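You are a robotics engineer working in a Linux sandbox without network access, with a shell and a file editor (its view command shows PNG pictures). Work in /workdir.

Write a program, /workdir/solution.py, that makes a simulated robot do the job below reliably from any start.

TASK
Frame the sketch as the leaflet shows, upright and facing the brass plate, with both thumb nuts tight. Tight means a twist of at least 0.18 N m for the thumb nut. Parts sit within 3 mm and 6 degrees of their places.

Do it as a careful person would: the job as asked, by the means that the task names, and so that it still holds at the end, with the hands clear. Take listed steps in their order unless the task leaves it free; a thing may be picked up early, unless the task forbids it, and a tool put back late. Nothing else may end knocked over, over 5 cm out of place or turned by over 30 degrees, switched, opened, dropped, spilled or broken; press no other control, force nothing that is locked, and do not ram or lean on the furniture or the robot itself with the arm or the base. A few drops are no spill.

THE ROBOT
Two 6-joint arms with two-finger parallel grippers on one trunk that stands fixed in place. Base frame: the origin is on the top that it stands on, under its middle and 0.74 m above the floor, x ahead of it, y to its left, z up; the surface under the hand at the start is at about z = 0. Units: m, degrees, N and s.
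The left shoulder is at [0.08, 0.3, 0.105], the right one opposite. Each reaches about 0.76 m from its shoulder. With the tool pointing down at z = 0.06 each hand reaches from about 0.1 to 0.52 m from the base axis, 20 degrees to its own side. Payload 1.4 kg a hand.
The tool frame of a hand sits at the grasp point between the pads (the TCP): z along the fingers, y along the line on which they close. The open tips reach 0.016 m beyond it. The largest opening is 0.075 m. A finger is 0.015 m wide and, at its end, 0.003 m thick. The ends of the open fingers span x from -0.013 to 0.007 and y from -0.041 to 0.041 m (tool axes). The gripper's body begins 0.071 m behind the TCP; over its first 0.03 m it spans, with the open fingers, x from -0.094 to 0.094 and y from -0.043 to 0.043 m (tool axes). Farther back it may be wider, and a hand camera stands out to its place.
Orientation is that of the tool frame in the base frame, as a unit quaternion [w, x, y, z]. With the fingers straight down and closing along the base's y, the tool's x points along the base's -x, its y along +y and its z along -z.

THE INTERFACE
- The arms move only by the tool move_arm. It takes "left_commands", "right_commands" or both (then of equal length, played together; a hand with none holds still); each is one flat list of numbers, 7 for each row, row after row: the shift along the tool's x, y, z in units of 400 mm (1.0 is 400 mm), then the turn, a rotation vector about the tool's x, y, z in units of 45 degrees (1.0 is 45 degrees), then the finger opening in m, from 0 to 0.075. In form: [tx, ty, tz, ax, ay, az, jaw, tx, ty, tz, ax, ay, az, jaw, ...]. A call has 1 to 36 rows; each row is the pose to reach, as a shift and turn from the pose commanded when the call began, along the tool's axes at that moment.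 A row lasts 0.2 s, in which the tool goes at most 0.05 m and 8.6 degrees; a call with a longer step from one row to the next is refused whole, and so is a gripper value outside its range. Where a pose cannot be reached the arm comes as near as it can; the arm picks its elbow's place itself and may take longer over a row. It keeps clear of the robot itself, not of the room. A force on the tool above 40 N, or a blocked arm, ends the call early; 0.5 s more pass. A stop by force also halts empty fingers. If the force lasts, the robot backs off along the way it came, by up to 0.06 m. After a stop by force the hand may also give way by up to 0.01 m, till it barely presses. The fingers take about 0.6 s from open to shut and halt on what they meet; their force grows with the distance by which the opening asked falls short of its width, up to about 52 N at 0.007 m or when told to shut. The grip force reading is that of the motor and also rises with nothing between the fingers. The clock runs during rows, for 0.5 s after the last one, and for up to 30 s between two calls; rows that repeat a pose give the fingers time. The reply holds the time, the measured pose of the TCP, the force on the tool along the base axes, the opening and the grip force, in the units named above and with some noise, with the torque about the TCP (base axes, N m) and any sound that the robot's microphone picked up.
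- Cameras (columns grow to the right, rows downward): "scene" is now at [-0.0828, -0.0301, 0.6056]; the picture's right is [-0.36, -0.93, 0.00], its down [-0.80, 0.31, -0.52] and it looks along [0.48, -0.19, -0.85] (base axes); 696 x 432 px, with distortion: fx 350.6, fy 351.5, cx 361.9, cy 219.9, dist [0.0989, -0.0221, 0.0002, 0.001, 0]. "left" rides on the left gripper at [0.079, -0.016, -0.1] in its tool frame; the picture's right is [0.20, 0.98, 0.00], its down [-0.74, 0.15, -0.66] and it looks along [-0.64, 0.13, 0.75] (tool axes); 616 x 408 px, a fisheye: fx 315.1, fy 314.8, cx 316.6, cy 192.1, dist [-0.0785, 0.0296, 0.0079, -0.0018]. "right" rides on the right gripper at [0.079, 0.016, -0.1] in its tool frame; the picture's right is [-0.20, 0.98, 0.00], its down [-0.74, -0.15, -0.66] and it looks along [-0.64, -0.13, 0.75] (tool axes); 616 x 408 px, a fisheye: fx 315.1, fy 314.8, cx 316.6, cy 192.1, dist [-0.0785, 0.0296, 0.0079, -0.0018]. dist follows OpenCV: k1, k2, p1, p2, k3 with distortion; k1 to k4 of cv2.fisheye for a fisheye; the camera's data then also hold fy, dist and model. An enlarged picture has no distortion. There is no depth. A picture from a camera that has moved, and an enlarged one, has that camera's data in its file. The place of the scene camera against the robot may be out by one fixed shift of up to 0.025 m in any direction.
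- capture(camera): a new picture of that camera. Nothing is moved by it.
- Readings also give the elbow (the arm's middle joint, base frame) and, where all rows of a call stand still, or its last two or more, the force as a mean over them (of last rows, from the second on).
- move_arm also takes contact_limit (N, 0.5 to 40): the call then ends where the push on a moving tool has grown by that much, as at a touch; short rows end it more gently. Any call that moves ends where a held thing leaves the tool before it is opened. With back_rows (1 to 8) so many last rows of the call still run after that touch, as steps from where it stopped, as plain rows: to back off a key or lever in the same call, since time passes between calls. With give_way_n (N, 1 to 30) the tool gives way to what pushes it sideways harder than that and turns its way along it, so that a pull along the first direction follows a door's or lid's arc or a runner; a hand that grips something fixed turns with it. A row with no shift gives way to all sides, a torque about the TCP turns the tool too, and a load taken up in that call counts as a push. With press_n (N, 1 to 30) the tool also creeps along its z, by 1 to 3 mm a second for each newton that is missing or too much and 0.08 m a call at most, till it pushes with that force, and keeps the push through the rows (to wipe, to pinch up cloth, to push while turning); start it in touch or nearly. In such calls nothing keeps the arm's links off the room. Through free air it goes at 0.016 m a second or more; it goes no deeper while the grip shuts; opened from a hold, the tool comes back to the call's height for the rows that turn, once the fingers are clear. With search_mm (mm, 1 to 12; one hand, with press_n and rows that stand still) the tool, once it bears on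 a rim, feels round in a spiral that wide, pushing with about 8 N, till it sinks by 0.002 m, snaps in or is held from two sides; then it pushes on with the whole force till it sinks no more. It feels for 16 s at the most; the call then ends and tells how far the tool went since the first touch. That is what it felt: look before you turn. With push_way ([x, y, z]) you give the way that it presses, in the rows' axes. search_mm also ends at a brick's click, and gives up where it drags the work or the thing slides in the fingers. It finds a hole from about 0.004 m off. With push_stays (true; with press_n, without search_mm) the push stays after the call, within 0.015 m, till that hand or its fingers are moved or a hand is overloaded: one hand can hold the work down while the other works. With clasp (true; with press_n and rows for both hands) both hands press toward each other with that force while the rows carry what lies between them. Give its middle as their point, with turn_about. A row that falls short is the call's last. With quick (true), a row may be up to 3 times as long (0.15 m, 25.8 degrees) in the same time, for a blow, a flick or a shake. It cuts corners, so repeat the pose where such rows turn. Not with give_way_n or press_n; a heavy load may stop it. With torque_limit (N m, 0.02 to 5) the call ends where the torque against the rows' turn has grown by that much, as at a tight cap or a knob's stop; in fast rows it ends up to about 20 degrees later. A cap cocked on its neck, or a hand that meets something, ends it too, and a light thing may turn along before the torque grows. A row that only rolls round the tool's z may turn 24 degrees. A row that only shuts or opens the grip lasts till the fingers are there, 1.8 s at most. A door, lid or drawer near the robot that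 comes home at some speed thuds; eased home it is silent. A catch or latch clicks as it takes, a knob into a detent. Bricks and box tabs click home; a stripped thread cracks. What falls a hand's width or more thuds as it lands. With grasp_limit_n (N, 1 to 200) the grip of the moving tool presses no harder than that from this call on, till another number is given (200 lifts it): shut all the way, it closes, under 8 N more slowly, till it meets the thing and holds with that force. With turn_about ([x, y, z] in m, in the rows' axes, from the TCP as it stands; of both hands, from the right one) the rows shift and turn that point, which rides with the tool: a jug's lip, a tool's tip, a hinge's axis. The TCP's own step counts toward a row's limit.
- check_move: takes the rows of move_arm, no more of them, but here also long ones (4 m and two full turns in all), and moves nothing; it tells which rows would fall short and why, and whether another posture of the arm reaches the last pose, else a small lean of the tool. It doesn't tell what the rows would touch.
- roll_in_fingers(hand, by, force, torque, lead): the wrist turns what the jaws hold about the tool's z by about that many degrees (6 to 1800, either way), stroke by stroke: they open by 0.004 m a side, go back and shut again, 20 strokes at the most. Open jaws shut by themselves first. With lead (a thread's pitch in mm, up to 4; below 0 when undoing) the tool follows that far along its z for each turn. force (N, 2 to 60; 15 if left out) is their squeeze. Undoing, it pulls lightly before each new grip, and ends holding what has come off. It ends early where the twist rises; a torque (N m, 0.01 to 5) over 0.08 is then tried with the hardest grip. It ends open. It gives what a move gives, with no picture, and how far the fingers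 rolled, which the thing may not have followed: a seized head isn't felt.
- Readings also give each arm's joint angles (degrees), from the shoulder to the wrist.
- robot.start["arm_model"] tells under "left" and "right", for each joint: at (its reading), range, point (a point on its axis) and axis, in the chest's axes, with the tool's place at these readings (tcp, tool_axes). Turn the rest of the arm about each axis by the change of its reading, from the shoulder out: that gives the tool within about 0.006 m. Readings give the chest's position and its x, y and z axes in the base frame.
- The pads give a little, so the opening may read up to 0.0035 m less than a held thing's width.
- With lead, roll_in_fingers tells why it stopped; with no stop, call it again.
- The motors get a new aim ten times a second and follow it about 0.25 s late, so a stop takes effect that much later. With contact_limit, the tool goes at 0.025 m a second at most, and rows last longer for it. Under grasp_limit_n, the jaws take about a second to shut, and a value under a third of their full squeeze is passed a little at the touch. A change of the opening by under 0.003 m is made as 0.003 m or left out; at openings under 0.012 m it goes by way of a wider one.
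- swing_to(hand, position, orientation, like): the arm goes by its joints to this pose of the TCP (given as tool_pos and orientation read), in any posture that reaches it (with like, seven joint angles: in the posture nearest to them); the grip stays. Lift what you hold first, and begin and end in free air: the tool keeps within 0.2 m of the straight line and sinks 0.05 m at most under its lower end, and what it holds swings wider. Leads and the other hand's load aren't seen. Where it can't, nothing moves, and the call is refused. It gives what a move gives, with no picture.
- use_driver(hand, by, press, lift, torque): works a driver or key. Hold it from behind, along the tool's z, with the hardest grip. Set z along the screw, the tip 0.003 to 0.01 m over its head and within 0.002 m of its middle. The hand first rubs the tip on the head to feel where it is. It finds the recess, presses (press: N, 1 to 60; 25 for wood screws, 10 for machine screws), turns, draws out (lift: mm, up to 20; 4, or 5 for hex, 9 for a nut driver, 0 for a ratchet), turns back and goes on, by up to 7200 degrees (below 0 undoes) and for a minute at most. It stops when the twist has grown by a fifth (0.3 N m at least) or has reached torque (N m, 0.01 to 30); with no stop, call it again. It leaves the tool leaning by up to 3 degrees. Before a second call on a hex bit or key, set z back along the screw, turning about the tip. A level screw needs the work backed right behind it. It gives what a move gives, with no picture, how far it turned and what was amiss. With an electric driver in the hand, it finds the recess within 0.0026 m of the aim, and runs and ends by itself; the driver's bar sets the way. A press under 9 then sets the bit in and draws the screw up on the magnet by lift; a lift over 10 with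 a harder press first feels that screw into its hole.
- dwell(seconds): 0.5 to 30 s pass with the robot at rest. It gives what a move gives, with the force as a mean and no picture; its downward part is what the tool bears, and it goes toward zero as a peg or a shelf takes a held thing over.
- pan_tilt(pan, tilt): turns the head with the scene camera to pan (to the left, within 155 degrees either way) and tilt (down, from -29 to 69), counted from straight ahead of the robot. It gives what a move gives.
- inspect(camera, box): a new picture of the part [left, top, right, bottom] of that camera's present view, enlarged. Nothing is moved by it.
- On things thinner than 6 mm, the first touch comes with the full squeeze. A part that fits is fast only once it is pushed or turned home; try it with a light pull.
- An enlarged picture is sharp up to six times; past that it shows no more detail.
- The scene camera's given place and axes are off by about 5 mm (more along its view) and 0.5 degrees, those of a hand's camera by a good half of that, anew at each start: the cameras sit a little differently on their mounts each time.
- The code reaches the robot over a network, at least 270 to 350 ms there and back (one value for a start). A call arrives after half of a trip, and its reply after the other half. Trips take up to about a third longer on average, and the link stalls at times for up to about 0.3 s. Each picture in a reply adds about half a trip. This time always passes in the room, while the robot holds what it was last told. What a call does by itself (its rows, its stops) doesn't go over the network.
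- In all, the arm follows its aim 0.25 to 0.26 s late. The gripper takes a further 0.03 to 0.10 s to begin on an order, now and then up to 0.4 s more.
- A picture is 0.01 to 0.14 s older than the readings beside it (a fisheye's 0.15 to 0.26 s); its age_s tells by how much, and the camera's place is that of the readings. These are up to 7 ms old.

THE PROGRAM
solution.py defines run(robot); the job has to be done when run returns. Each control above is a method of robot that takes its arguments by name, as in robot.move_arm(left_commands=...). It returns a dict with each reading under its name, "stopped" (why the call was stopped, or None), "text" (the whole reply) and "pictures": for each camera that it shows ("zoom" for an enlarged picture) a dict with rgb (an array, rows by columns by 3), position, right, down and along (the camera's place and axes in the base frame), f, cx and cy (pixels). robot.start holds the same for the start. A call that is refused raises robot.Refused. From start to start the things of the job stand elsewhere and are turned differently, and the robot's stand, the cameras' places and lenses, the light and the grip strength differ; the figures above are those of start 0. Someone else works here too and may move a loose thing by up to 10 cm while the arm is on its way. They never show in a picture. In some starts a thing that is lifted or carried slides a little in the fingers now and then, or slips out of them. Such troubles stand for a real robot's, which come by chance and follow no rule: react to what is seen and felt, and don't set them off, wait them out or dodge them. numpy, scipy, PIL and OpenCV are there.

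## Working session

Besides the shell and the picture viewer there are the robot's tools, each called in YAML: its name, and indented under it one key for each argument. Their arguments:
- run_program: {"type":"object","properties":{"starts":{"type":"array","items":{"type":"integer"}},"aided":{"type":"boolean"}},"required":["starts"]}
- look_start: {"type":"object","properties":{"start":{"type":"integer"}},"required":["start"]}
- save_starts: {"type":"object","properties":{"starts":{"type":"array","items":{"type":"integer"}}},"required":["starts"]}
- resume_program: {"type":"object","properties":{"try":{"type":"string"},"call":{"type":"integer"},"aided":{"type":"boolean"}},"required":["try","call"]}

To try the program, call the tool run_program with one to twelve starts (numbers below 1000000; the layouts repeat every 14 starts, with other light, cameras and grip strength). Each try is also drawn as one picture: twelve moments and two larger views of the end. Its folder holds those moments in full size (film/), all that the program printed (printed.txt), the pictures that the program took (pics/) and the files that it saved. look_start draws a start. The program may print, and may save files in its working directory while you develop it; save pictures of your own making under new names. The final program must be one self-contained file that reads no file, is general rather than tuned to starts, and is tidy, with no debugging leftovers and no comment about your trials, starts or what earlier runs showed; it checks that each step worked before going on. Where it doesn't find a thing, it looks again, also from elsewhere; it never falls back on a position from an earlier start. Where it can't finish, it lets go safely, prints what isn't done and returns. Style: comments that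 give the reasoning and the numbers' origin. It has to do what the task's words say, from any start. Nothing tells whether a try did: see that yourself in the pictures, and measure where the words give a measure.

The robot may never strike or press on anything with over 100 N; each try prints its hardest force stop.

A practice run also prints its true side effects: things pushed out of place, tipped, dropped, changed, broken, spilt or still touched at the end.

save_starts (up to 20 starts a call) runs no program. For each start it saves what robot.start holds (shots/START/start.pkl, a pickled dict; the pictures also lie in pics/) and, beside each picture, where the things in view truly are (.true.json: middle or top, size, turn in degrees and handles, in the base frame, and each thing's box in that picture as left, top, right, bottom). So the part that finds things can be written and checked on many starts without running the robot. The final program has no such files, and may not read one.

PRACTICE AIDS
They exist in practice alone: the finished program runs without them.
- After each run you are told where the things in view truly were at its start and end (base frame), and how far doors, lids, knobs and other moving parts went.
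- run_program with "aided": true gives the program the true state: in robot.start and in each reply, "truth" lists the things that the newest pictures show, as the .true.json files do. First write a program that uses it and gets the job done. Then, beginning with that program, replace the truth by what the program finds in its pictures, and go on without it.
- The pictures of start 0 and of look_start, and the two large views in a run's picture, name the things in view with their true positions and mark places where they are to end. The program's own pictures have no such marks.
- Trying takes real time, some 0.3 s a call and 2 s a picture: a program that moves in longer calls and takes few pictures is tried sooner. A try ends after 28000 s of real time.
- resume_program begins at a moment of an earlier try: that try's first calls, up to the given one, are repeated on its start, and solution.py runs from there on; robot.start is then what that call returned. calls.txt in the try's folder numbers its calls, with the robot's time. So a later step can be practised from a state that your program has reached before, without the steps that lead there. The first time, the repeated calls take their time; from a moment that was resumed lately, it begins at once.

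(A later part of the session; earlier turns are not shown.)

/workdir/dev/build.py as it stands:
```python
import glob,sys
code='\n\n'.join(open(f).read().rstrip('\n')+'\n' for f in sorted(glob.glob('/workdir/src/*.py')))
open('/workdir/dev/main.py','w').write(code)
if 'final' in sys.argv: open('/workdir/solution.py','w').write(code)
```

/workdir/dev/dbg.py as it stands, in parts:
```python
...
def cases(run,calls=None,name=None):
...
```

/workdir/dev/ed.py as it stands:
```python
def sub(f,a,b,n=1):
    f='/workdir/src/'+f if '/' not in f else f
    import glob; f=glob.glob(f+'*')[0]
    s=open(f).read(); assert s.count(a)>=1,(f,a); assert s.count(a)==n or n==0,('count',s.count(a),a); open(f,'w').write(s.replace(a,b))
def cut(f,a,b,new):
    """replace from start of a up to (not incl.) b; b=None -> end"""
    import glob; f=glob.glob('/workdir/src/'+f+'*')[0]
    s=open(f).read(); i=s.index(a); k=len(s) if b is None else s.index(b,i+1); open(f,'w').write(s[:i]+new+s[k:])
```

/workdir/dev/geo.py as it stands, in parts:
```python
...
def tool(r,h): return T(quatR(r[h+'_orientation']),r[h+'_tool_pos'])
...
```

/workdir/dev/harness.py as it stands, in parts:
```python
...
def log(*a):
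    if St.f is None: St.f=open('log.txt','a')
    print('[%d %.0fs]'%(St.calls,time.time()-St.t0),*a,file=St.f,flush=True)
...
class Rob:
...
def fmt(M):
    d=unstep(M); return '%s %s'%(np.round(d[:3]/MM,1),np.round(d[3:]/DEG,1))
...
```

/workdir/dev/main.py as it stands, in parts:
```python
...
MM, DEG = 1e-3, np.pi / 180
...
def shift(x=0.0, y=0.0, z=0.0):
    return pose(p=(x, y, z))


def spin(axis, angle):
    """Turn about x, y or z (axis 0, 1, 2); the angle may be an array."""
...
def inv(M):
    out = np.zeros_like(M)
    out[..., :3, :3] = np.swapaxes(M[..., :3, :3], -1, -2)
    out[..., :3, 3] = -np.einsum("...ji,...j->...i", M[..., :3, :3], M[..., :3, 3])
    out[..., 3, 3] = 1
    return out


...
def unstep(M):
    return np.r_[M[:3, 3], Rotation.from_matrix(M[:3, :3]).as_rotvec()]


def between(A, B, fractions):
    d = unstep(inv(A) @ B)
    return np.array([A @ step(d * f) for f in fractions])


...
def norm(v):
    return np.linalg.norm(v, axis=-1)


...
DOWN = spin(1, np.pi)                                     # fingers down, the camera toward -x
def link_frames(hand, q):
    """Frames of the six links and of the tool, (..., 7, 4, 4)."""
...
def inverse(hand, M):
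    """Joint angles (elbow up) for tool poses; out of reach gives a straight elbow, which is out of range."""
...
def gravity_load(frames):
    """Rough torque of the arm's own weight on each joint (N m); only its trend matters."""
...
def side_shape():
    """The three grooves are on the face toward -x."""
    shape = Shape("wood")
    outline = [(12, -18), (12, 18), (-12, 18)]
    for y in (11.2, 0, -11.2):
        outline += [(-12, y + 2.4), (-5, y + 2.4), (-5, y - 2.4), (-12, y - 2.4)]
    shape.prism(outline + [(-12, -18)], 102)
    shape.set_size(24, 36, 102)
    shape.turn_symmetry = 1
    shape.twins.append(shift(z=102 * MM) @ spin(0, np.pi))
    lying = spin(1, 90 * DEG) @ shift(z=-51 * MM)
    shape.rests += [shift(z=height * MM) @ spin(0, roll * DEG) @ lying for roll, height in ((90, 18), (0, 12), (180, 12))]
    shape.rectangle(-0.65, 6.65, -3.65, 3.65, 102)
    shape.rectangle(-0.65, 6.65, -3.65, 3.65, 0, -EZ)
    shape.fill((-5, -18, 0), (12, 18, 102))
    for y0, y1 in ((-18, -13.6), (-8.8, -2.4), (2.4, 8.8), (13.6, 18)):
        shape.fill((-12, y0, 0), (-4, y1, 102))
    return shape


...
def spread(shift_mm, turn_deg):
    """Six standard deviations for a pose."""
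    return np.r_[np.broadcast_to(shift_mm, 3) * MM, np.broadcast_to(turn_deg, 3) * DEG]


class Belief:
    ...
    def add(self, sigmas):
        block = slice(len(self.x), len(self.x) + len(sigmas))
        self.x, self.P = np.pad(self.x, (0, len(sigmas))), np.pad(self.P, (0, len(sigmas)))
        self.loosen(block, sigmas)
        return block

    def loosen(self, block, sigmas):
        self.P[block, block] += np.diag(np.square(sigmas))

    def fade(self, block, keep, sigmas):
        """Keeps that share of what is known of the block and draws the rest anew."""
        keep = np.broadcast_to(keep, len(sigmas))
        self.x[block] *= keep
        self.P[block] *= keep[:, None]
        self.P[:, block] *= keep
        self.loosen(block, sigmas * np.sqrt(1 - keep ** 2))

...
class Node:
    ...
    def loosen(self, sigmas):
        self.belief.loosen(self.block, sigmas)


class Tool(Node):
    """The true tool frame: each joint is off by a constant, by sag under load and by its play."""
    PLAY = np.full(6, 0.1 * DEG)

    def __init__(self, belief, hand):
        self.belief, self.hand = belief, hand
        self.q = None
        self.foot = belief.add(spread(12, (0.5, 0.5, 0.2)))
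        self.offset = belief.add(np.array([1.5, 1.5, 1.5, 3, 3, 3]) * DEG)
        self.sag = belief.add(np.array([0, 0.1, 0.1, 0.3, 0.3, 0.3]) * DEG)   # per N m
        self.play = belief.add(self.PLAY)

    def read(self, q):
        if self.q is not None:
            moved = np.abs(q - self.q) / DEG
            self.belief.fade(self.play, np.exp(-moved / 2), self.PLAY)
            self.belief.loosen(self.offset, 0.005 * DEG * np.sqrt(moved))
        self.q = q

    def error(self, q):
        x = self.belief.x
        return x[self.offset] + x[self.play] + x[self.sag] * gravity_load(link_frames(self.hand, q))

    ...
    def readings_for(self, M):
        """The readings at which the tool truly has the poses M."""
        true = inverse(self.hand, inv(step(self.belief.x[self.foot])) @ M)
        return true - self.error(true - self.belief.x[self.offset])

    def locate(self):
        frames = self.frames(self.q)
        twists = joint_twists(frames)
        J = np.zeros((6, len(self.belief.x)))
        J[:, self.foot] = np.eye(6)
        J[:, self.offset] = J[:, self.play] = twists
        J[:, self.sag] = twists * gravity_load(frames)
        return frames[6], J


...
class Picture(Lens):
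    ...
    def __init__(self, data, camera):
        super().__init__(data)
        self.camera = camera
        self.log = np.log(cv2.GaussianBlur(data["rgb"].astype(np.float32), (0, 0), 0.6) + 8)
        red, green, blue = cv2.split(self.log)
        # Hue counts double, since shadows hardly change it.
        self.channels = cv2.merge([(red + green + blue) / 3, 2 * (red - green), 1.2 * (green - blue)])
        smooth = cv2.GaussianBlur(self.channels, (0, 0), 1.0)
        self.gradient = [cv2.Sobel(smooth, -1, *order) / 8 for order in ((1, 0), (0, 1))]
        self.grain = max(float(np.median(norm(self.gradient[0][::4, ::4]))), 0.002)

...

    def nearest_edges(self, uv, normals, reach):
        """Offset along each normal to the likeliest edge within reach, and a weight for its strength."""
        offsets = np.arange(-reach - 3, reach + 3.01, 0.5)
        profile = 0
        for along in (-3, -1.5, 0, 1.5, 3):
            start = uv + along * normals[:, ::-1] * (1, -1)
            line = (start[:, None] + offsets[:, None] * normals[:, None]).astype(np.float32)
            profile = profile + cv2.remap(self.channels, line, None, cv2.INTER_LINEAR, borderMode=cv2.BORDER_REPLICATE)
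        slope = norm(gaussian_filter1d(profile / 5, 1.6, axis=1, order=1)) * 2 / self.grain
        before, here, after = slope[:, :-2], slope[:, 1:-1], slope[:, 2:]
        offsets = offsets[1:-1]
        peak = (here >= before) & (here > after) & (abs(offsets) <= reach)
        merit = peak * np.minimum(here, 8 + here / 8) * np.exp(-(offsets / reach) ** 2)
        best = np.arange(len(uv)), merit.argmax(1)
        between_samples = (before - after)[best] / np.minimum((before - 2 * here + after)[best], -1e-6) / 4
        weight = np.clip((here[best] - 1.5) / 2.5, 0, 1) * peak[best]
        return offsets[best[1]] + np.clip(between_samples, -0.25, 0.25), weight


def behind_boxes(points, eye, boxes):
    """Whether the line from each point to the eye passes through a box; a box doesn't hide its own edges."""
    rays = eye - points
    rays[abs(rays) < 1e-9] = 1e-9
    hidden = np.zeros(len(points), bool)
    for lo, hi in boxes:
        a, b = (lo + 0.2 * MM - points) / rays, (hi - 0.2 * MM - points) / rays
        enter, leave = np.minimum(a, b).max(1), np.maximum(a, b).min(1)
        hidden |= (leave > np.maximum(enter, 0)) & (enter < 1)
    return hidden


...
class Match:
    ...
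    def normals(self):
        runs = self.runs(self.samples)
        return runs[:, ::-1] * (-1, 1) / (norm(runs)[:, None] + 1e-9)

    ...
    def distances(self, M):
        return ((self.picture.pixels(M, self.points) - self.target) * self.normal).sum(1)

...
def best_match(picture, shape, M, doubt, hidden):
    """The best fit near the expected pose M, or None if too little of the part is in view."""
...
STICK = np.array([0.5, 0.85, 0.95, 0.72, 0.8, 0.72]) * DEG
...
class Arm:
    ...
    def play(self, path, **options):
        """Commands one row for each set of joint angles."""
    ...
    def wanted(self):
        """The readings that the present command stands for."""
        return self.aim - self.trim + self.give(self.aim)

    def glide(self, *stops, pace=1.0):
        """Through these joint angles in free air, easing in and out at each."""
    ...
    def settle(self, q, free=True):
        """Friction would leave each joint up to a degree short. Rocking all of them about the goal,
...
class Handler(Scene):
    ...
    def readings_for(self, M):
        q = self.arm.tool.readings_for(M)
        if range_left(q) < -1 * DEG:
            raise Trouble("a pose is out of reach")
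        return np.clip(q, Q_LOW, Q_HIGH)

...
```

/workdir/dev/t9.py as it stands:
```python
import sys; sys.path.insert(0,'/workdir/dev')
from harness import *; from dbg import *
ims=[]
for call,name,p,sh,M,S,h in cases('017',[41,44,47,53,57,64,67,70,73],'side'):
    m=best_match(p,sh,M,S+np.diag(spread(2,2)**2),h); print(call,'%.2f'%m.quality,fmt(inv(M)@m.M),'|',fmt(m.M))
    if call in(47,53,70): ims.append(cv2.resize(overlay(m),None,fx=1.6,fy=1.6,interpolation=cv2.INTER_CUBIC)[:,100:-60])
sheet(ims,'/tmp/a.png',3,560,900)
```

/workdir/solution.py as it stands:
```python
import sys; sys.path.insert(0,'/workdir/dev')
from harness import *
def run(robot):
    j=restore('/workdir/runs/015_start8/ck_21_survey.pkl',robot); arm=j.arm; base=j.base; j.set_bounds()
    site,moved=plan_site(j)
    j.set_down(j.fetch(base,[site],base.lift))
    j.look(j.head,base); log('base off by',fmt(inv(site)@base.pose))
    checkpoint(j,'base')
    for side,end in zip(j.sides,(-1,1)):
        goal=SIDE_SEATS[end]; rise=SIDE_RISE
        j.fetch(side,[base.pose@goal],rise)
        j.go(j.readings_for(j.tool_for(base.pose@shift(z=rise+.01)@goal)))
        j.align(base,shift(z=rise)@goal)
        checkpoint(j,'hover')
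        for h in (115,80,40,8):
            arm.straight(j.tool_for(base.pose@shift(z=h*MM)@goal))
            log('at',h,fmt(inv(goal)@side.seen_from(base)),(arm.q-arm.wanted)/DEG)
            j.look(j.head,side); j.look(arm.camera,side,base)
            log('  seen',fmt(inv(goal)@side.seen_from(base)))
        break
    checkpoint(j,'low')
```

View /tmp/a.png

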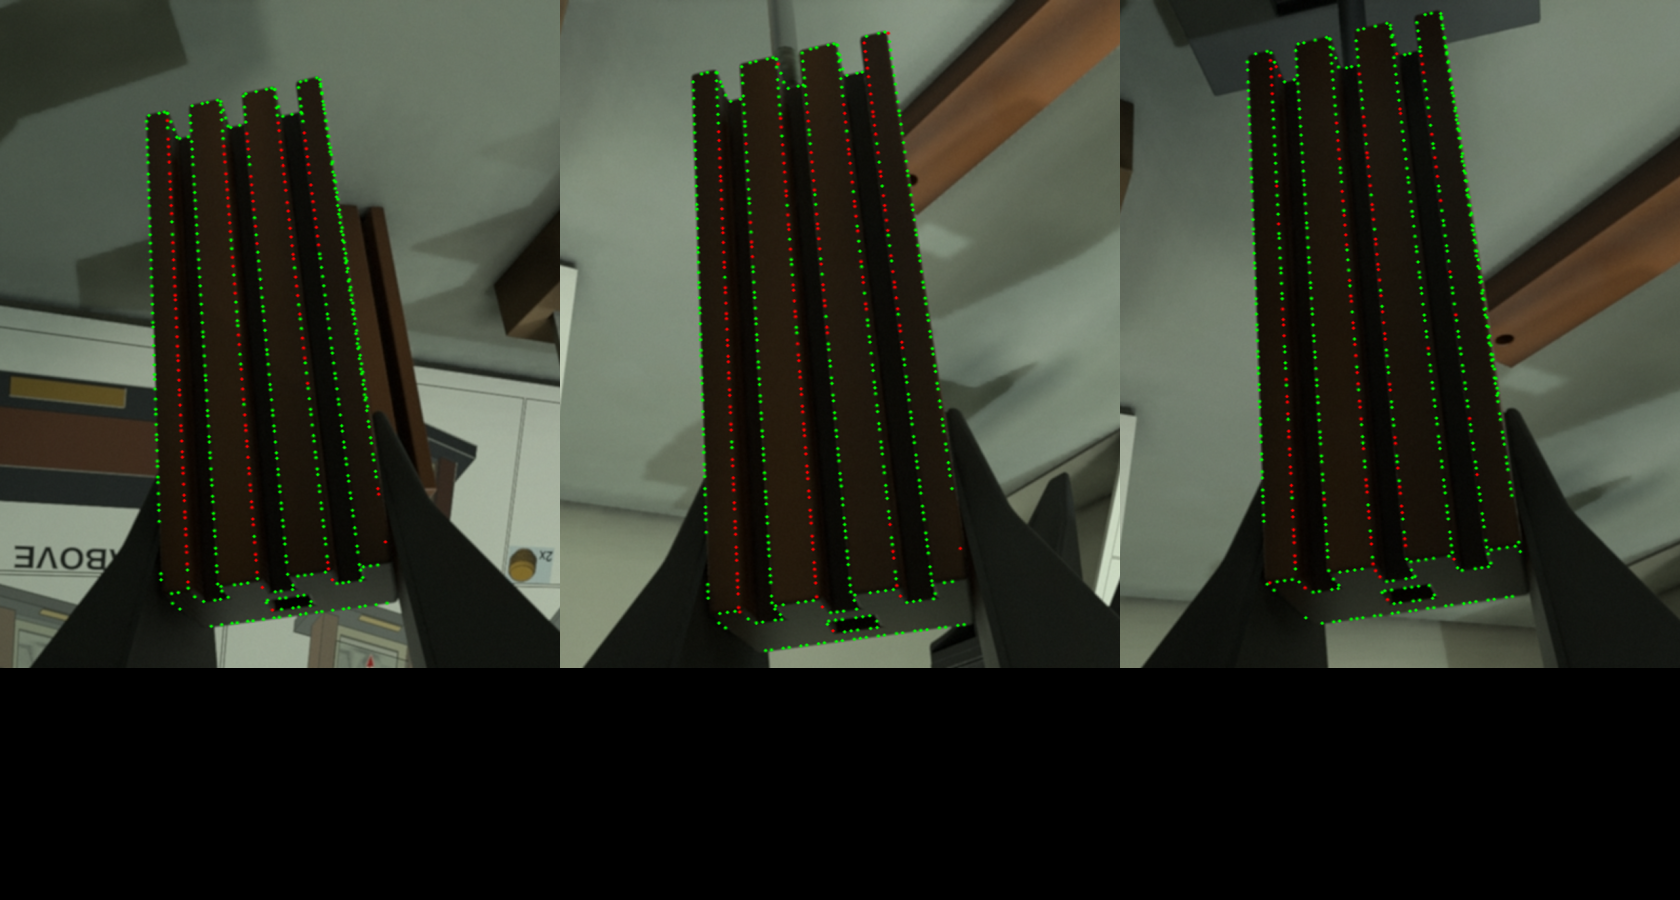

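```bash
cd /workdir; cp dev/main.py dev/main_old.py; python - <<'E'
import sys; sys.path.insert(0,'dev')
from ed import *
sub('40','''        self.log = np.log(cv2.GaussianBlur(data["rgb"].astype(np.float32), (0, 0), 0.6) + 8)
''','''        self.plain = cv2.GaussianBlur(data["rgb"].astype(np.float32), (0, 0), 0.6)
        self.log = np.log(self.plain + 8)
''')
cut('40','''    def nearest_edges''','''def behind_boxes''','''    def nearest_edges(self, uv, normals, reach):
        """Offset along each normal to the likeliest edge within reach, and a weight for its strength."""
        offsets, rows = np.arange(-reach - 5, reach + 5.01, 0.5), np.arange(len(uv))

        def slopes(image):
            profile = 0
            for along in (-3, -1.5, 0, 1.5, 3):
                start = uv + along * normals[:, ::-1] * (1, -1)
                line = (start[:, None] + offsets[:, None] * normals[:, None]).astype(np.float32)
                profile = profile + cv2.remap(image, line, None, cv2.INTER_LINEAR, borderMode=cv2.BORDER_REPLICATE)
            return norm(gaussian_filter1d(profile / 5, 1.6, axis=1, order=1)) * 2

        slope = slopes(self.channels) / self.grain
        peak = (slope >= np.roll(slope, 1, 1)) & (slope > np.roll(slope, -1, 1)) & (abs(offsets) <= reach)
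        best = (peak * np.minimum(slope, 8 + slope / 8) * np.exp(-(offsets / reach) ** 2)).argmax(1)
        weight = np.clip((slope[rows, best] - 1.5) / 2.5, 0, 1) * peak[rows, best]
        # The logarithm draws a blurred edge toward its dark side; its true place shows in the plain values.
        slope, best = slopes(self.plain), np.clip(best, 5, len(offsets) - 6)
        for _ in range(3):
            best = best + np.argmax([slope[rows, best + k] for k in (-1, 0, 1)], 0) - 1
        before, here, after = (slope[rows, best + k] for k in (-1, 0, 1))
        between_samples = (before - after) / np.minimum(before - 2 * here + after, -1e-6) / 4
        return offsets[best] + np.clip(between_samples, -0.25, 0.25), weight


''')
E
python dev/build.py; python dev/t9.py
cat > dev/resid.py <<'E'
"""mean signed residual (mm, along outward-ish normal in part axes) per model edge"""
import sys; sys.path.insert(0,'/workdir/dev')
from harness import *; from dbg import *
def resid(it,loose=spread(2,2),minn=25):
    E={}
    for call,name,p,sh,M,S,h in it:
        m=best_match(p,sh,M,S+np.diag(loose**2),h)
        if m is None or m.quality<.5: continue
        d=-m.distances(m.M); J=np.einsum('ni,nij->nj',m.normal,p.slopes(m.M,m.points))[:,:3]
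        for s,dd,g,f in zip(m.samples,d,J,m.fits):
            if f>.15:
                k=s[12] if s[12]>=0 else (round(s[0]*1e3/79)*79,)
                if s[12]<0: r=s[:3]-(np.sign(s[0])*.079 if name=='base' else 0,0,s[2]); E.setdefault(k,[]).append((s,dd/(g@r/norm(r))*1e3,None,call))
                else: E.setdefault(k,[]).append((s,dd,g,call))
    for k,v in E.items():
        if len(v)<minn: continue
        s=np.array([x[0] for x in v]); d=np.array([x[1] for x in v])
        if v[0][2] is None: print('round',k,len(v),'%.2f'%np.median(d)); continue
        G=np.array([x[2] for x in v])*MM; x=np.linalg.solve(G.T@G+.02*np.trace(G.T@G)*np.eye(3),G.T@d)
        print(np.round(s[:,:3].mean(0)*1e3,1),np.round(abs(s[0,3:6])).astype(int),len(v),len({x[3] for x in v}),np.round(x,2))
if __name__=='__main__':
    import itertools
    resid(itertools.chain(*[cases(r,None,sys.argv[1]) for r in sys.argv[2:]]),minn=int(60))
E
python dev/resid.py side 017
```

```text
41 0.64 [ 3.5 -0.5 -0.2] [ 0.1  0.7 -0.6] | [ -23.8 -133.3  182.9] [-93.4 -72.7 -58.4]
44 0.66 [ 0.2  0.4 -0.6] [ 0.1  0.4 -0.1] | [-10.  -83.6 164.5] [-93.4 -72.9 -56.9]
47 0.62 [ 0.1  0.5 -0.3] [ 0.5  0.6 -0.3] | [ -9.9 -83.7 164.8] [-92.8 -73.2 -57. ]
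53 0.59 [-2.   0.6  0.4] [0.2 0.4 0.4] | [ -9.6 -83.7 164.6] [-93.  -73.  -56.6]
57 0.67 [ 0.6  0.4 -4.7] [ 0.2 -1.5  0.3] | [ -9.8 -87.4 168.8] [-94.4 -74.3 -55.3]
64 0.67 [ 0.6  0.5 -4.6] [ 0.2 -1.5  0.5] | [ -9.7 -87.4 168.7] [-94.5 -74.2 -55.1]
67 0.68 [ 0.5  0.5 -4.6] [ 0.2 -1.6  0.5] | [ -9.7 -87.3 168.6] [-94.6 -74.2 -55. ]
70 0.68 [-2.3  0.1 -4.4] [0.  0.5 0.2] | [-10.5 -88.1 166. ] [-93.2 -73.1 -56.8]
73 0.67 [-2.9  0.  -4.2] [-0.2  0.7  0.6] | [-10.7 -88.  165.3] [-93.4 -72.5 -56.8]
[ 12.   0. 102.] [0 1 0] 229 10 [-0.12  0.    0.1 ]
[-0.1 18.   0. ] [1 0 0] 136 13 [-0.   -0.14 -0.09]
[12.  18.  39.8] [0 0 1] 316 13 [-0.17 -0.09 -0.  ]
[-12.   18.   50.4] [0 0 1] 709 17 [ 0.06  0.11 -0.  ]
[-12.   13.6  57.9] [0 0 1] 615 17 [-0.2  -0.14  0.  ]
[-12.    8.8  55.4] [0 0 1] 695 17 [0.27 0.02 0.  ]
[-12.    2.4  56.3] [0 0 1] 670 17 [-0.07 -0.22  0.  ]
[-12.   -2.4  49.5] [0 0 1] 514 17 [ 0.2   0.15 -0.  ]
[-12.   -8.8  54.2] [0 0 1] 765 17 [-0.08 -0.13  0.  ]
[-12.  -13.6  46.1] [0 0 1] 449 17 [ 0.31 -0.04 -0.  ]
[-12.  -18.   50.4] [0 0 1] 716 17 [ 0.01  0.03 -0.  ]
```

```bash
cd /workdir; python - <<'E'
import sys; sys.path.insert(0,'dev')
from ed import *
sub('30','''    PLAY = np.full(6, 0.1 * DEG)
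''','''    PLAY, BEND = np.full(6, 0.1 * DEG), np.full(6, 0.2 * DEG)
''')
sub('30','''by sag under load and by its play."""''','''by sag under load,
    by a bend that changes slowly with the posture, and by its play."""''')
sub('30','''        self.play = belief.add(self.PLAY)''','''        self.bend, self.play = belief.add(self.BEND), belief.add(self.PLAY)''')
sub('30','''            self.belief.loosen(self.offset, 0.005 * DEG * np.sqrt(moved))''','''            self.belief.fade(self.bend, np.exp(-(moved + moved[1:4].mean()) / 80), self.BEND)''')
sub('30','x[self.offset] + x[self.play] +','x[self.offset] + x[self.bend] + x[self.play] +')
sub('30','J[:, self.offset] = J[:, self.play] =','J[:, self.offset] = J[:, self.bend] = J[:, self.play] =')
sub('20','[(-12, y + 2.4), (-5, y + 2.4), (-5, y - 2.4), (-12, y - 2.4)]','[(-12, y + 2.25), (-5, y + 2.25), (-5, y - 2.25), (-12, y - 2.25)]')
sub('20','((-18, -13.6), (-8.8, -2.4), (2.4, 8.8), (13.6, 18))','((-18, -13.45), (-8.95, -2.25), (2.25, 8.95), (13.45, 18))')
E
python dev/build.py; python dev/resid.py base 017 015
cat > solution.py <<'E'
import sys; sys.path.insert(0,'/workdir/dev')
from harness import *
def run(robot):
    r=Rob(robot); b=Belief(); arm=Arm(r,b,'right'); tool=arm.tool
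    arm.glide(arm.q-np.array([0,30,0,0,0,0])*DEG)
    def mv(M,mode,speed):
        move=unstep(inv(tool.pose)@M); rows=int(norm(move[:3])/(speed*MM))+2
        f=np.arange(1,rows+1)/rows
        if mode!='lin': f=np.sin(f*np.pi/2)
        path=tool.readings_for(between(tool.pose,M,f))
        sp=np.gradient(np.vstack([arm.q,path]),axis=0)[1:]; sp=sp/np.gradient(np.r_[0,f])[1:,None]
        sg=np.clip(sp/(.3*DEG),-1,1)
        if mode in('lin','ease'): led=path+STICK*sg; arm.play([*led,*[led[-1]]*4,path[-1]])
        if mode=='dither':
            path=np.vstack([path,[path[-1]]*8]); w=np.resize([1,1,1,-1,-1,-1],len(path)); 
            arm.play([*(path+np.outer(w,STICK)),path[-1]])
        e=(arm.q-path[-1])/DEG
        log(mode,speed,'dq',np.round(np.sign(sp[-1])).astype(int),e,fmt(inv(M)@tool.pose))
    for rr,lean in((.36,28),(.22,28)):
      for mode,speed in(('lin',4),('ease',4),('ease',2),('dither',2)):
        P=lambda z: shift(.06,-.3)@spin(2,-55*DEG)@shift(rr,0,z)@spin(1,-lean*DEG)@DOWN
        arm.settle(tool.readings_for(P(.23))); arm.settle(tool.readings_for(P(.23)))
        log('settled',(arm.q-arm.wanted)/DEG,arm.trim/DEG)
        for z in(.222,.205,.16,.12,.115,.13): mv(P(z),mode,speed)
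E
```

```text
[  0.5 -40.    0. ] [1 0 0] 616 12 [ 0.    0.   -0.17]
[ -2.5 -40.   17.7] [1 0 0] 898 18 [ 0.   -0.16  0.22]
[105.   -1.7  17.7] [0 1 0] 314 16 [-0.23  0.    0.29]
[-5.3 40.  17.7] [1 0 0] 866 19 [-0.   -0.02  0.1 ]
[-105.    -2.5   17.7] [0 1 0] 390 19 [-0.13  0.   -0.08]
[  0.1 -37.   18.2] [1 0 0] 296 16 [ 0.   -0.11  0.51]
[ -0.2 -25.   18.2] [1 0 0] 301 16 [ 0.    0.26 -0.33]
[-76.3 -19.   17.7] [1 0 0] 129 17 [ 0.    0.02 -0.07]
[-89.    0.5  17.7] [0 1 0] 161 18 [ 0.07  0.   -0.08]
[-76.1  19.   17.7] [1 0 0] 107 18 [-0.   -0.02 -0.36]
[-63.    0.2  17.7] [0 1 0] 170 17 [ 0.05 -0.    0.18]
[ 76.1 -19.   17.7] [1 0 0] 104 16 [ 0.   -0.01 -0.14]
[89.  -0.3 17.7] [0 1 0] 143 16 [-0.01 -0.   -0.32]
[76.9 19.  17.7] [1 0 0] 88 15 [ 0.   -0.19 -0.54]
[63.  -0.2 17.7] [0 1 0] 153 15 [ 0.2   0.   -0.06]
round (-79,) 475 -0.01
round (79,) 570 -0.00
[105.  -1.   0.] [0 1 0] 139 7 [ 0.23  0.   -0.01]
[ 4.8 40.   0. ] [1 0 0] 201 4 [-0.   -0.09 -0.27]
```

run_program:
  starts: [8]
  aided: true

```text
start 8: the program ran to its end; ended at 340 s after 73 calls; force stops 0; side effects: none; picture: runs/018_start8/film.png
truly, at the start (base frame, m): frame base middle [0.174, -0.122, 0.073], turned -144.0 degrees; frame side middle [0.363, -0.299, 0.051], turned 34.0 degrees; frame side middle [0.424, -0.243, 0.051], turned 13.0 degrees; ball and cone sketch middle [0.411, -0.089, 0.053], turned -87.0 degrees; window mount middle [0.371, -0.091, 0.053], turned -87.0 degrees; acrylic pane middle [0.331, -0.094, 0.053], turned -87.0 degrees; top rail middle [0.264, 0.147, 0.007], turned -9.0 degrees; thumb nut middle [0.235, -0.301, 0.009], turned -58.0 degrees; thumb nut middle [0.292, -0.272, 0.009], turned 122.0 degrees; manikin chest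 middle [0.351, 0.41, 0.05], turned -90.0 degrees; manikin forearm middle [0.281, 0.377, 0.052], turned -90.0 degrees; manikin forearm middle [0.281, 0.447, 0.052], turned -90.0 degrees; framing leaflet middle [0.575, -0.176, 0.133], turned -87.0 degrees; peg board middle [0.283, 0.45, 0.021], turned -90.0 degrees; sheet rack middle [0.369, -0.092, 0.012], turned -87.0 degrees; manikin upper arm middle [0.213, 0.413, 0.033], turned -90.0 degrees
truly, at the end (base frame, m): frame base middle [0.174, -0.122, 0.073], turned -144.0 degrees; frame side middle [0.363, -0.299, 0.051], turned 34.0 degrees; frame side middle [0.424, -0.243, 0.051], turned 13.0 degrees; ball and cone sketch middle [0.411, -0.089, 0.053], turned -87.0 degrees; window mount middle [0.371, -0.091, 0.053], turned -87.0 degrees; acrylic pane middle [0.331, -0.094, 0.053], turned -87.0 degrees; top rail middle [0.264, 0.147, 0.007], turned -9.0 degrees; thumb nut middle [0.235, -0.301, 0.009], turned -58.0 degrees; thumb nut middle [0.292, -0.272, 0.009], turned 122.0 degrees; manikin chest middle [0.351, 0.41, 0.05], turned -90.0 degrees; manikin forearm middle [0.281, 0.377, 0.052], turned -90.0 degrees; manikin forearm middle [0.281, 0.447, 0.052], turned -90.0 degrees; peg board middle [0.283, 0.45, 0.021], turned -90.0 degrees; manikin upper arm middle [0.213, 0.413, 0.033], turned -90.0 degrees; manikin thigh middle [0.351, 0.525, 0.05], turned -90.0 degrees; manikin shin middle [0.288, 0.525, 0.05], turned -90.0 degrees
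```

```bash
cd /workdir; dev/l | cut -d' ' -f3- | cut -c1-200
```

```text
settled [ 0.05  0.   -0.12  0.01  0.07  0.06] [ 0.01  0.01 -0.24 -0.01 -0.01  0.  ]
lin 4 dq [-1 -1  1 -1 -1 -1] [-0.13  0.05  0.21 -0.13  0.01  0.1 ] [ 0.5 -0.8  1.1] [0.1 0.1 0.2]
lin 4 dq [ 1 -1  1 -1 -1 -1] [0.07 0.15 0.06 0.07 0.11 0.1 ] [0.8 0.2 1. ] [0.1 0.3 0. ]
lin 4 dq [-1 -1  1 -1 -1 -1] [-0.03  0.53 -0.45  0.31  0.01 -0.  ] [-0.3 -0.2  1.3] [0.  0.4 0. ]
lin 4 dq [ 1 -1  1 -1 -1  1] [-0.16  0.26  0.18 -0.11 -0.02 -0.09] [ 1.4 -1.   2. ] [0.1 0.3 0. ]
lin 4 dq [ 1 -1  1 -1  1  1] [-0.14  0.17 -0.1   0.22  0.02 -0.1 ] [ 0.7 -1.   0.4] [0.1 0.3 0. ]
lin 4 dq [ 1 -1 -1  1 -1  1] [-0.11  0.31 -0.14 -0.11  0.   -0.1 ] [-0.6 -0.8  1.3] [ 0.1  0.1 -0. ]
settled [-0.03  0.   -0.01 -0.06  0.07  0.06] [-0.    0.08 -0.18 -0.06 -0.06  0.  ]
ease 4 dq [ 1 -1  1 -1 -1 -1] [-0.11  0.39 -0.07  0.07  0.11  0.1 ] [ 0.3 -0.9  2.1] [0.2 0.4 0.2]
ease 4 dq [ 1 -1  1 -1 -1 -1] [-0.01  0.43 -0.14  0.18  0.1   0.1 ] [ 0.6 -0.3  2. ] [0.1 0.5 0.1]
ease 4 dq [ 1 -1  1 -1 -1 -1] [-0.07  0.39 -0.12  0.16  0.09  0.  ] [ 0.7 -0.7  1.7] [0.1 0.4 0.1]
ease 4 dq [ 1  1  1 -1 -1 -1] [-0.14  0.52 -0.03  0.15  0.02 -0.11] [ 1.8 -1.   2.6] [0.1 0.6 0. ]
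ease 4 dq [ 1 -1  1 -1 -1  1] [-0.19  0.11  0.29 -0.32 -0.1  -0.1 ] [ 0.9 -1.   1.7] [-0.   0.1  0.1]
ease 4 dq [ 1 -1 -1  1  1  1] [-0.16  0.28  0.34 -0.3  -0.02 -0.1 ] [ 1.6 -1.   2.8] [0.1 0.3 0. ]
settled [ 0.01  0.11  0.11  0.01 -0.01  0.  ] [-0.03 -0.07 -0.21 -0.03 -0.04  0.04]
ease 2 dq [-1 -1  1 -1  1 -1] [ 0.04  0.29 -0.19  0.25 -0.02 -0.1 ] [0.4 0.2 0.9] [-0.   0.4 -0.1]
ease 2 dq [-1 -1  1 -1  1  1] [ 0.03  0.28 -0.22  0.37 -0.01 -0.1 ] [0.8 0.1 0.6] [-0.   0.4 -0.1]
ease 2 dq [-1 -1  1 -1  1  1] [-0.02  0.24 -0.2   0.14 -0.09 -0.2 ] [-0.1  0.   0.6] [-0.1  0.2 -0.2]
ease 2 dq [ 1  1  1 -1  1  1] [-0.19  0.05  0.42 -0.36 -0.21 -0.2 ] [ 1.4 -0.7  1.8] [-0.1  0.1 -0. ]
ease 2 dq [ 1  1  1 -1  1  1] [-0.13 -0.01  0.22 -0.18  0.02 -0.  ] [ 0.6 -0.9  0.7] [0.1 0.  0.1]
ease 2 dq [ 1 -1 -1  1 -1  1] [-0.09  0.08 -0.01 -0.05 -0.    0.  ] [-0.1 -0.6  0.4] [0.  0.  0.1]
settled [-0.01 -0.07 -0.06  0.02 -0.06 -0.06] [-0.01  0.03 -0.18 -0.06 -0.01  0.  ]
dither 2 dq [ 1 -1  1 -1  1  1] [ 0.11  0.17  0.54 -0.02 -0.    0.  ] [2.7 0.7 3. ] [-0.1  0.7 -0.1]
dither 2 dq [-1 -1  1 -1  1 -1] [ 0.09  0.22  0.19  0.12  0.11 -0.  ] [1.7 0.3 1.9] [ 0.1  0.5 -0.1]
dither 2 dq [-1 -1  1 -1 -1  1] [ 0.01  0.41 -0.18  0.21  0.09  0.2 ] [ 0.6 -0.   1.6] [0.1 0.4 0.2]
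dither 2 dq [-1  1  1 -1 -1 -1] [ 0.09  0.09  0.04 -0.05  0.01  0.1 ] [0.3 0.6 0.6] [-0.   0.1  0. ]
dither 2 dq [-1 -1  1 -1 -1 -1] [ 0.01  0.04  0.28 -0.15 -0.1  -0.2 ] [1.3 0.2 1.1] [-0.1  0.2 -0.2]
dither 2 dq [-1 -1 -1  1  1  1] [-0.03  0.22 -0.06 -0.13 -0.08 -0.  ] [-0.4  0.   1.1] [-0.1  0.   0. ]
settled [ 0.02 -0.01  0.05 -0.13 -0.05 -0.12] [-0.05 -0.04 -0.15  0.01  0.04 -0.18]
lin 4 dq [-1 -1  1 -1  1  1] [-0.   -0.66  0.25 -0.01  0.2  -0.2 ] [ 1.2 -0.7 -1.7] [ 0.2 -0.4 -0.2]
lin 4 dq [ 1 -1  1 -1 -1  1] [-0.1  -0.62  0.33  0.01  0.1  -0.  ] [ 1.5 -0.7 -1.2] [ 0.1 -0.3  0.1]
lin 4 dq [ 1 -1  1 -1 -1 -1] [-0.13 -0.43  0.26  0.13  0.02 -0.21] [ 1.6 -0.7 -0.7] [ 0.1 -0.  -0.1]
lin 4 dq [ 1 -1  1 -1 -1  1] [-0.12 -0.3   0.02  0.19 -0.09 -0.1 ] [ 0.5 -0.3 -1. ] [-0.  -0.1  0. ]
lin 4 dq [ 1  1  1 -1  1  1] [-0.1   0.15  0.25 -0.11 -0.1  -0.1 ] [ 1.3 -0.1  1.3] [-0.1  0.3 -0. ]
lin 4 dq [ 1  1 -1  1  1  1] [-0.17  0.05  0.21 -0.23 -0.12 -0.09] [ 0.4 -0.4  1.1] [-0.   0.   0.1]
settled [ 0.01 -0.06  0.13  0.06 -0.07 -0.04] [-0.04  0.01 -0.27 -0.03  0.    0.03]
ease 4 dq [-1 -1  1 -1  1  1] [-0.03 -0.35 -0.04  0.08 -0.08 -0.01] [ 0.2  0.1 -1.6] [-0.1 -0.3  0. ]
ease 4 dq [ 1 -1  1 -1  1  1] [-0.09 -0.29 -0.11  0.03 -0.2  -0.1 ] [-0.4  0.2 -1.6] [-0.2 -0.4 -0. ]
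ease 4 dq [ 1 -1  1 -1  1  1] [-0.08 -0.5   0.09  0.01 -0.01 -0.2 ] [ 0.1 -0.4 -1.5] [ 0.  -0.4 -0.1]
ease 4 dq [ 1 -1  1 -1  1  1] [-0.12 -0.38 -0.    0.05 -0.08 -0.  ] [-0.4 -0.2 -1.3] [-0.  -0.3  0.1]
ease 4 dq [ 1  1  1 -1  1  1] [-0.14  0.33  0.04  0.11 -0.07 -0.01] [ 1.1 -0.3  1.1] [-0.   0.5  0.1]
ease 4 dq [ 1  1 -1  1  1  1] [-0.07  0.05 -0.01 -0.25 -0.03  0.01] [-1.  -0.2  0.3] [ 0.  -0.2  0.1]
settled [-0.04  0.06  0.01  0.   -0.    0.12] [ 0.15 -0.03 -0.23 -0.07 -0.06 -0.05]
ease 2 dq [ 1 -1  1 -1  1 -1] [ 0.22 -0.16 -0.21  0.31 -0.01  0.1 ] [ 0.4  0.9 -1.7] [-0.1 -0.1 -0.1]
ease 2 dq [-1 -1  1 -1  1 -1] [ 0.12 -0.26 -0.12  0.09 -0.01  0.  ] [-0.2  0.5 -1.5] [-0.1 -0.3 -0.1]
ease 2 dq [-1 -1  1 -1  1 -1] [-0.03 -0.45  0.08 -0.05 -0.08 -0.11] [-0.1  0.  -1.3] [-0.1 -0.4 -0.1]
ease 2 dq [ 1 -1  1 -1  1  1] [-0.01 -0.4   0.05 -0.08 -0.09 -0.1 ] [-0.6  0.2 -1. ] [-0.1 -0.4 -0.1]
ease 2 dq [ 1  1  1 -1  1  1] [-0.02  0.37  0.19 -0.17 -0.19 -0.1 ] [1.  0.4 1.9] [-0.2  0.4 -0.1]
ease 2 dq [ 1  1 -1  1  1  1] [ 0.14 -0.34  0.37 -0.48  0.17  0.11] [-0.3  0.1  0.5] [ 0.1 -0.5 -0. ]
settled [-0.07 -0.01  0.02  0.02 -0.05  0.06] [-0.05  0.01 -0.21  0.01 -0.07 -0.13]
dither 2 dq [ 1 -1  1 -1  1 -1] [-0.08 -0.06  0.14 -0.03 -0.01  0.  ] [ 0.5 -0.3  0.3] [0.  0.1 0.1]
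dither 2 dq [ 1 -1  1 -1  1 -1] [ 0.13 -0.29 -0.24  0.11 -0.02 -0.09] [-0.7  0.5 -2.1] [-0.1 -0.4 -0.2]
dither 2 dq [-1 -1  1 -1  1  1] [0.15 0.35 0.06 0.14 0.26 0.11] [ 1.2 -0.1  1.3] [ 0.2  0.5 -0. ]
dither 2 dq [-1 -1  1 -1 -1 -1] [-0.11 -0.46  0.15 -0.03 -0.19 -0.3 ] [ 0.1 -0.1 -1. ] [-0.1 -0.3 -0.2]
dither 2 dq [ 1  1  1 -1  1  1] [-0.03 -0.49 -0.01  0.18  0.12 -0.11] [-0.  -0.5 -1.7] [ 0.1 -0.3 -0.1]
dither 2 dq [ 1  1 -1  1 -1  1] [-0.06  0.26  0.15 -0.29  0.17  0.11] [-0.  -0.7  1.6] [0.2 0.1 0.2]
```

```bash
cd /workdir; python - <<'E'
import sys; sys.path.insert(0,'dev')
from main import *
np.set_printoptions(precision=2,suppress=True)
for rr,z in((.36,.22),(.36,.14),(.22,.22),(.22,.14),(.29,.22),(.45,.05)):
    q=inverse('right',shift(.06,-.3)@spin(2,-55*DEG)@shift(rr,0,z)@spin(1,-28*DEG)@DOWN); print(rr,z,q/DEG,gravity_load(link_frames('right',q)))
E
cat > solution.py <<'E'
import sys; sys.path.insert(0,'/workdir/dev')
from harness import *
def run(robot):
    r=Rob(robot); b=Belief(); arm=Arm(r,b,'right'); tool=arm.tool
    arm.glide(arm.q-np.array([0,30,0,0,0,0])*DEG)
    for rr in(.36,.22):
        P=shift(.06,-.3)@spin(2,-55*DEG)@shift(rr,0,.22)@spin(1,-28*DEG)@DOWN
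        arm.settle(tool.readings_for(P)); arm.settle(tool.readings_for(P))
        for jn in(0,1,2):
          for sg in(1,-1):
            q0=arm.q.copy(); w=arm.wanted.copy(); w[jn]=q0[jn]; out=[]
            for lead in np.arange(.3,1.5 if jn else .95,.1):
                arm.play([w+np.eye(6)[jn]*sg*lead*DEG]*2); out.append((arm.q-q0)[jn]*sg/DEG)
                if out[-1]>.3: break
            log(rr,jn,sg,np.array(out),(arm.q-q0)/DEG)
            w[jn]=arm.q[jn]; arm.play([w])
E
```

```text
0.36 0.22 [-55.     6.24  77.73  68.03   0.    -0.  ] [ 0.    6.7   5.74  0.62 -0.    0.  ]
0.36 0.14 [-55.     3.    99.81  49.19   0.    -0.  ] [ 0.    6.52  6.06  0.62 -0.    0.  ]
0.22 0.22 [-55.   -23.05 102.23  72.81   0.     0.  ] [ 0.    2.12  5.57  0.62 -0.    0.  ]
0.22 0.14 [-55.   -27.97 123.83  56.14   0.     0.  ] [ 0.    1.88  6.01  0.62 -0.    0.  ]
0.29 0.22 [-55.    -8.87  92.46  68.41   0.    -0.  ] [ 0.    4.37  5.73  0.62 -0.    0.  ]
0.45 0.05 [-55.    24.96  92.91  34.12   0.     0.  ] [ 0.    9.61  5.9   0.62 -0.    0.  ]
```

run_program:
  starts: [8]
  aided: true

```text
start 8: the program ran to its end; ended at 155 s after 102 calls; force stops 0; side effects: none; picture: runs/019_start8/film.png
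truly, at the start (base frame, m): frame base middle [0.174, -0.122, 0.073], turned -144.0 degrees; frame side middle [0.363, -0.299, 0.051], turned 34.0 degrees; frame side middle [0.424, -0.243, 0.051], turned 13.0 degrees; ball and cone sketch middle [0.411, -0.089, 0.053], turned -87.0 degrees; window mount middle [0.371, -0.091, 0.053], turned -87.0 degrees; acrylic pane middle [0.331, -0.094, 0.053], turned -87.0 degrees; top rail middle [0.264, 0.147, 0.007], turned -9.0 degrees; thumb nut middle [0.235, -0.301, 0.009], turned -58.0 degrees; thumb nut middle [0.292, -0.272, 0.009], turned 122.0 degrees; manikin chest middle [0.351, 0.41, 0.05], turned -90.0 degrees; manikin forearm middle [0.281, 0.377, 0.052], turned -90.0 degrees; manikin forearm middle [0.281, 0.447, 0.052], turned -90.0 degrees; framing leaflet middle [0.575, -0.176, 0.133], turned -87.0 degrees; peg board middle [0.283, 0.45, 0.021], turned -90.0 degrees; sheet rack middle [0.369, -0.092, 0.012], turned -87.0 degrees; manikin upper arm middle [0.213, 0.413, 0.033], turned -90.0 degrees
truly, at the end (base frame, m): frame base middle [0.174, -0.122, 0.073], turned -144.0 degrees; frame side middle [0.363, -0.299, 0.051], turned 34.0 degrees; frame side middle [0.424, -0.243, 0.051], turned 13.0 degrees; ball and cone sketch middle [0.411, -0.089, 0.053], turned -87.0 degrees; window mount middle [0.371, -0.091, 0.053], turned -87.0 degrees; acrylic pane middle [0.331, -0.094, 0.053], turned -87.0 degrees; top rail middle [0.264, 0.147, 0.007], turned -9.0 degrees; thumb nut middle [0.235, -0.301, 0.009], turned -58.0 degrees; thumb nut middle [0.292, -0.272, 0.009], turned 122.0 degrees; manikin chest middle [0.351, 0.41, 0.05], turned -90.0 degrees; manikin forearm middle [0.281, 0.377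, 0.052], turned -90.0 degrees; manikin forearm middle [0.281, 0.447, 0.052], turned -90.0 degrees; peg board middle [0.283, 0.45, 0.021], turned -90.0 degrees; manikin upper arm middle [0.213, 0.413, 0.033], turned -90.0 degrees; manikin thigh middle [0.351, 0.525, 0.05], turned -90.0 degrees; manikin shin middle [0.288, 0.525, 0.05], turned -90.0 degrees
```

```bash
cd /workdir; dev/l | cut -c1-200
```

```text
[10 6s] 0.36 0 1 [0.1  0.08 0.09 0.1  0.27 0.41] [ 0.41  0.03 -0.01 -0.03 -0.01  0.  ]
[17 8s] 0.36 0 -1 [0.24 0.25 0.25 0.26 0.29 0.31] [-0.31 -0.02 -0.08  0.03  0.    0.1 ]
[29 11s] 0.36 1 1 [0.   0.01 0.02 0.06 0.06 0.07 0.08 0.09 0.09 0.1  0.56] [-0.04  0.56 -0.01  0.02 -0.03 -0.09]
[42 14s] 0.36 1 -1 [0.02 0.03 0.03 0.06 0.06 0.08 0.09 0.09 0.1  0.14 0.15 0.16] [-0.01 -0.16  0.01 -0.01 -0.04  0.01]
[47 15s] 0.36 2 1 [-0.01 -0.02 -0.    0.3 ] [0.03 0.05 0.3  0.04 0.08 0.  ]
[57 18s] 0.36 2 -1 [0.01 0.02 0.03 0.09 0.13 0.12 0.15 0.17 0.75] [ 0.01 -0.05 -0.75 -0.02 -0.01  0.  ]
[64 22s] 0.22 0 1 [0.17 0.27 0.32] [ 0.32 -0.01 -0.01  0.    0.08  0.  ]
[70 24s] 0.22 0 -1 [0.29 0.29 0.28 0.28 0.72] [-0.72 -0.   -0.01 -0.01  0.02 -0.  ]
[76 25s] 0.22 1 1 [0.04 0.04 0.04 0.04 0.3 ] [ 0.23  0.3  -0.06  0.03  0.08  0.01]
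[82 27s] 0.22 1 -1 [0.02 0.02 0.03 0.03 0.43] [-0.03 -0.43 -0.02  0.01  0.03 -0.01]
[93 30s] 0.22 2 1 [-0.   -0.    0.01  0.06  0.07  0.08  0.08  0.09  0.1   0.41] [-0.02  0.    0.41  0.01 -0.09 -0.  ]
[101 32s] 0.22 2 -1 [0.01 0.02 0.04 0.05 0.24 0.26 0.3 ] [ 0.11 -0.03 -0.3   0.03  0.09  0.  ]
```

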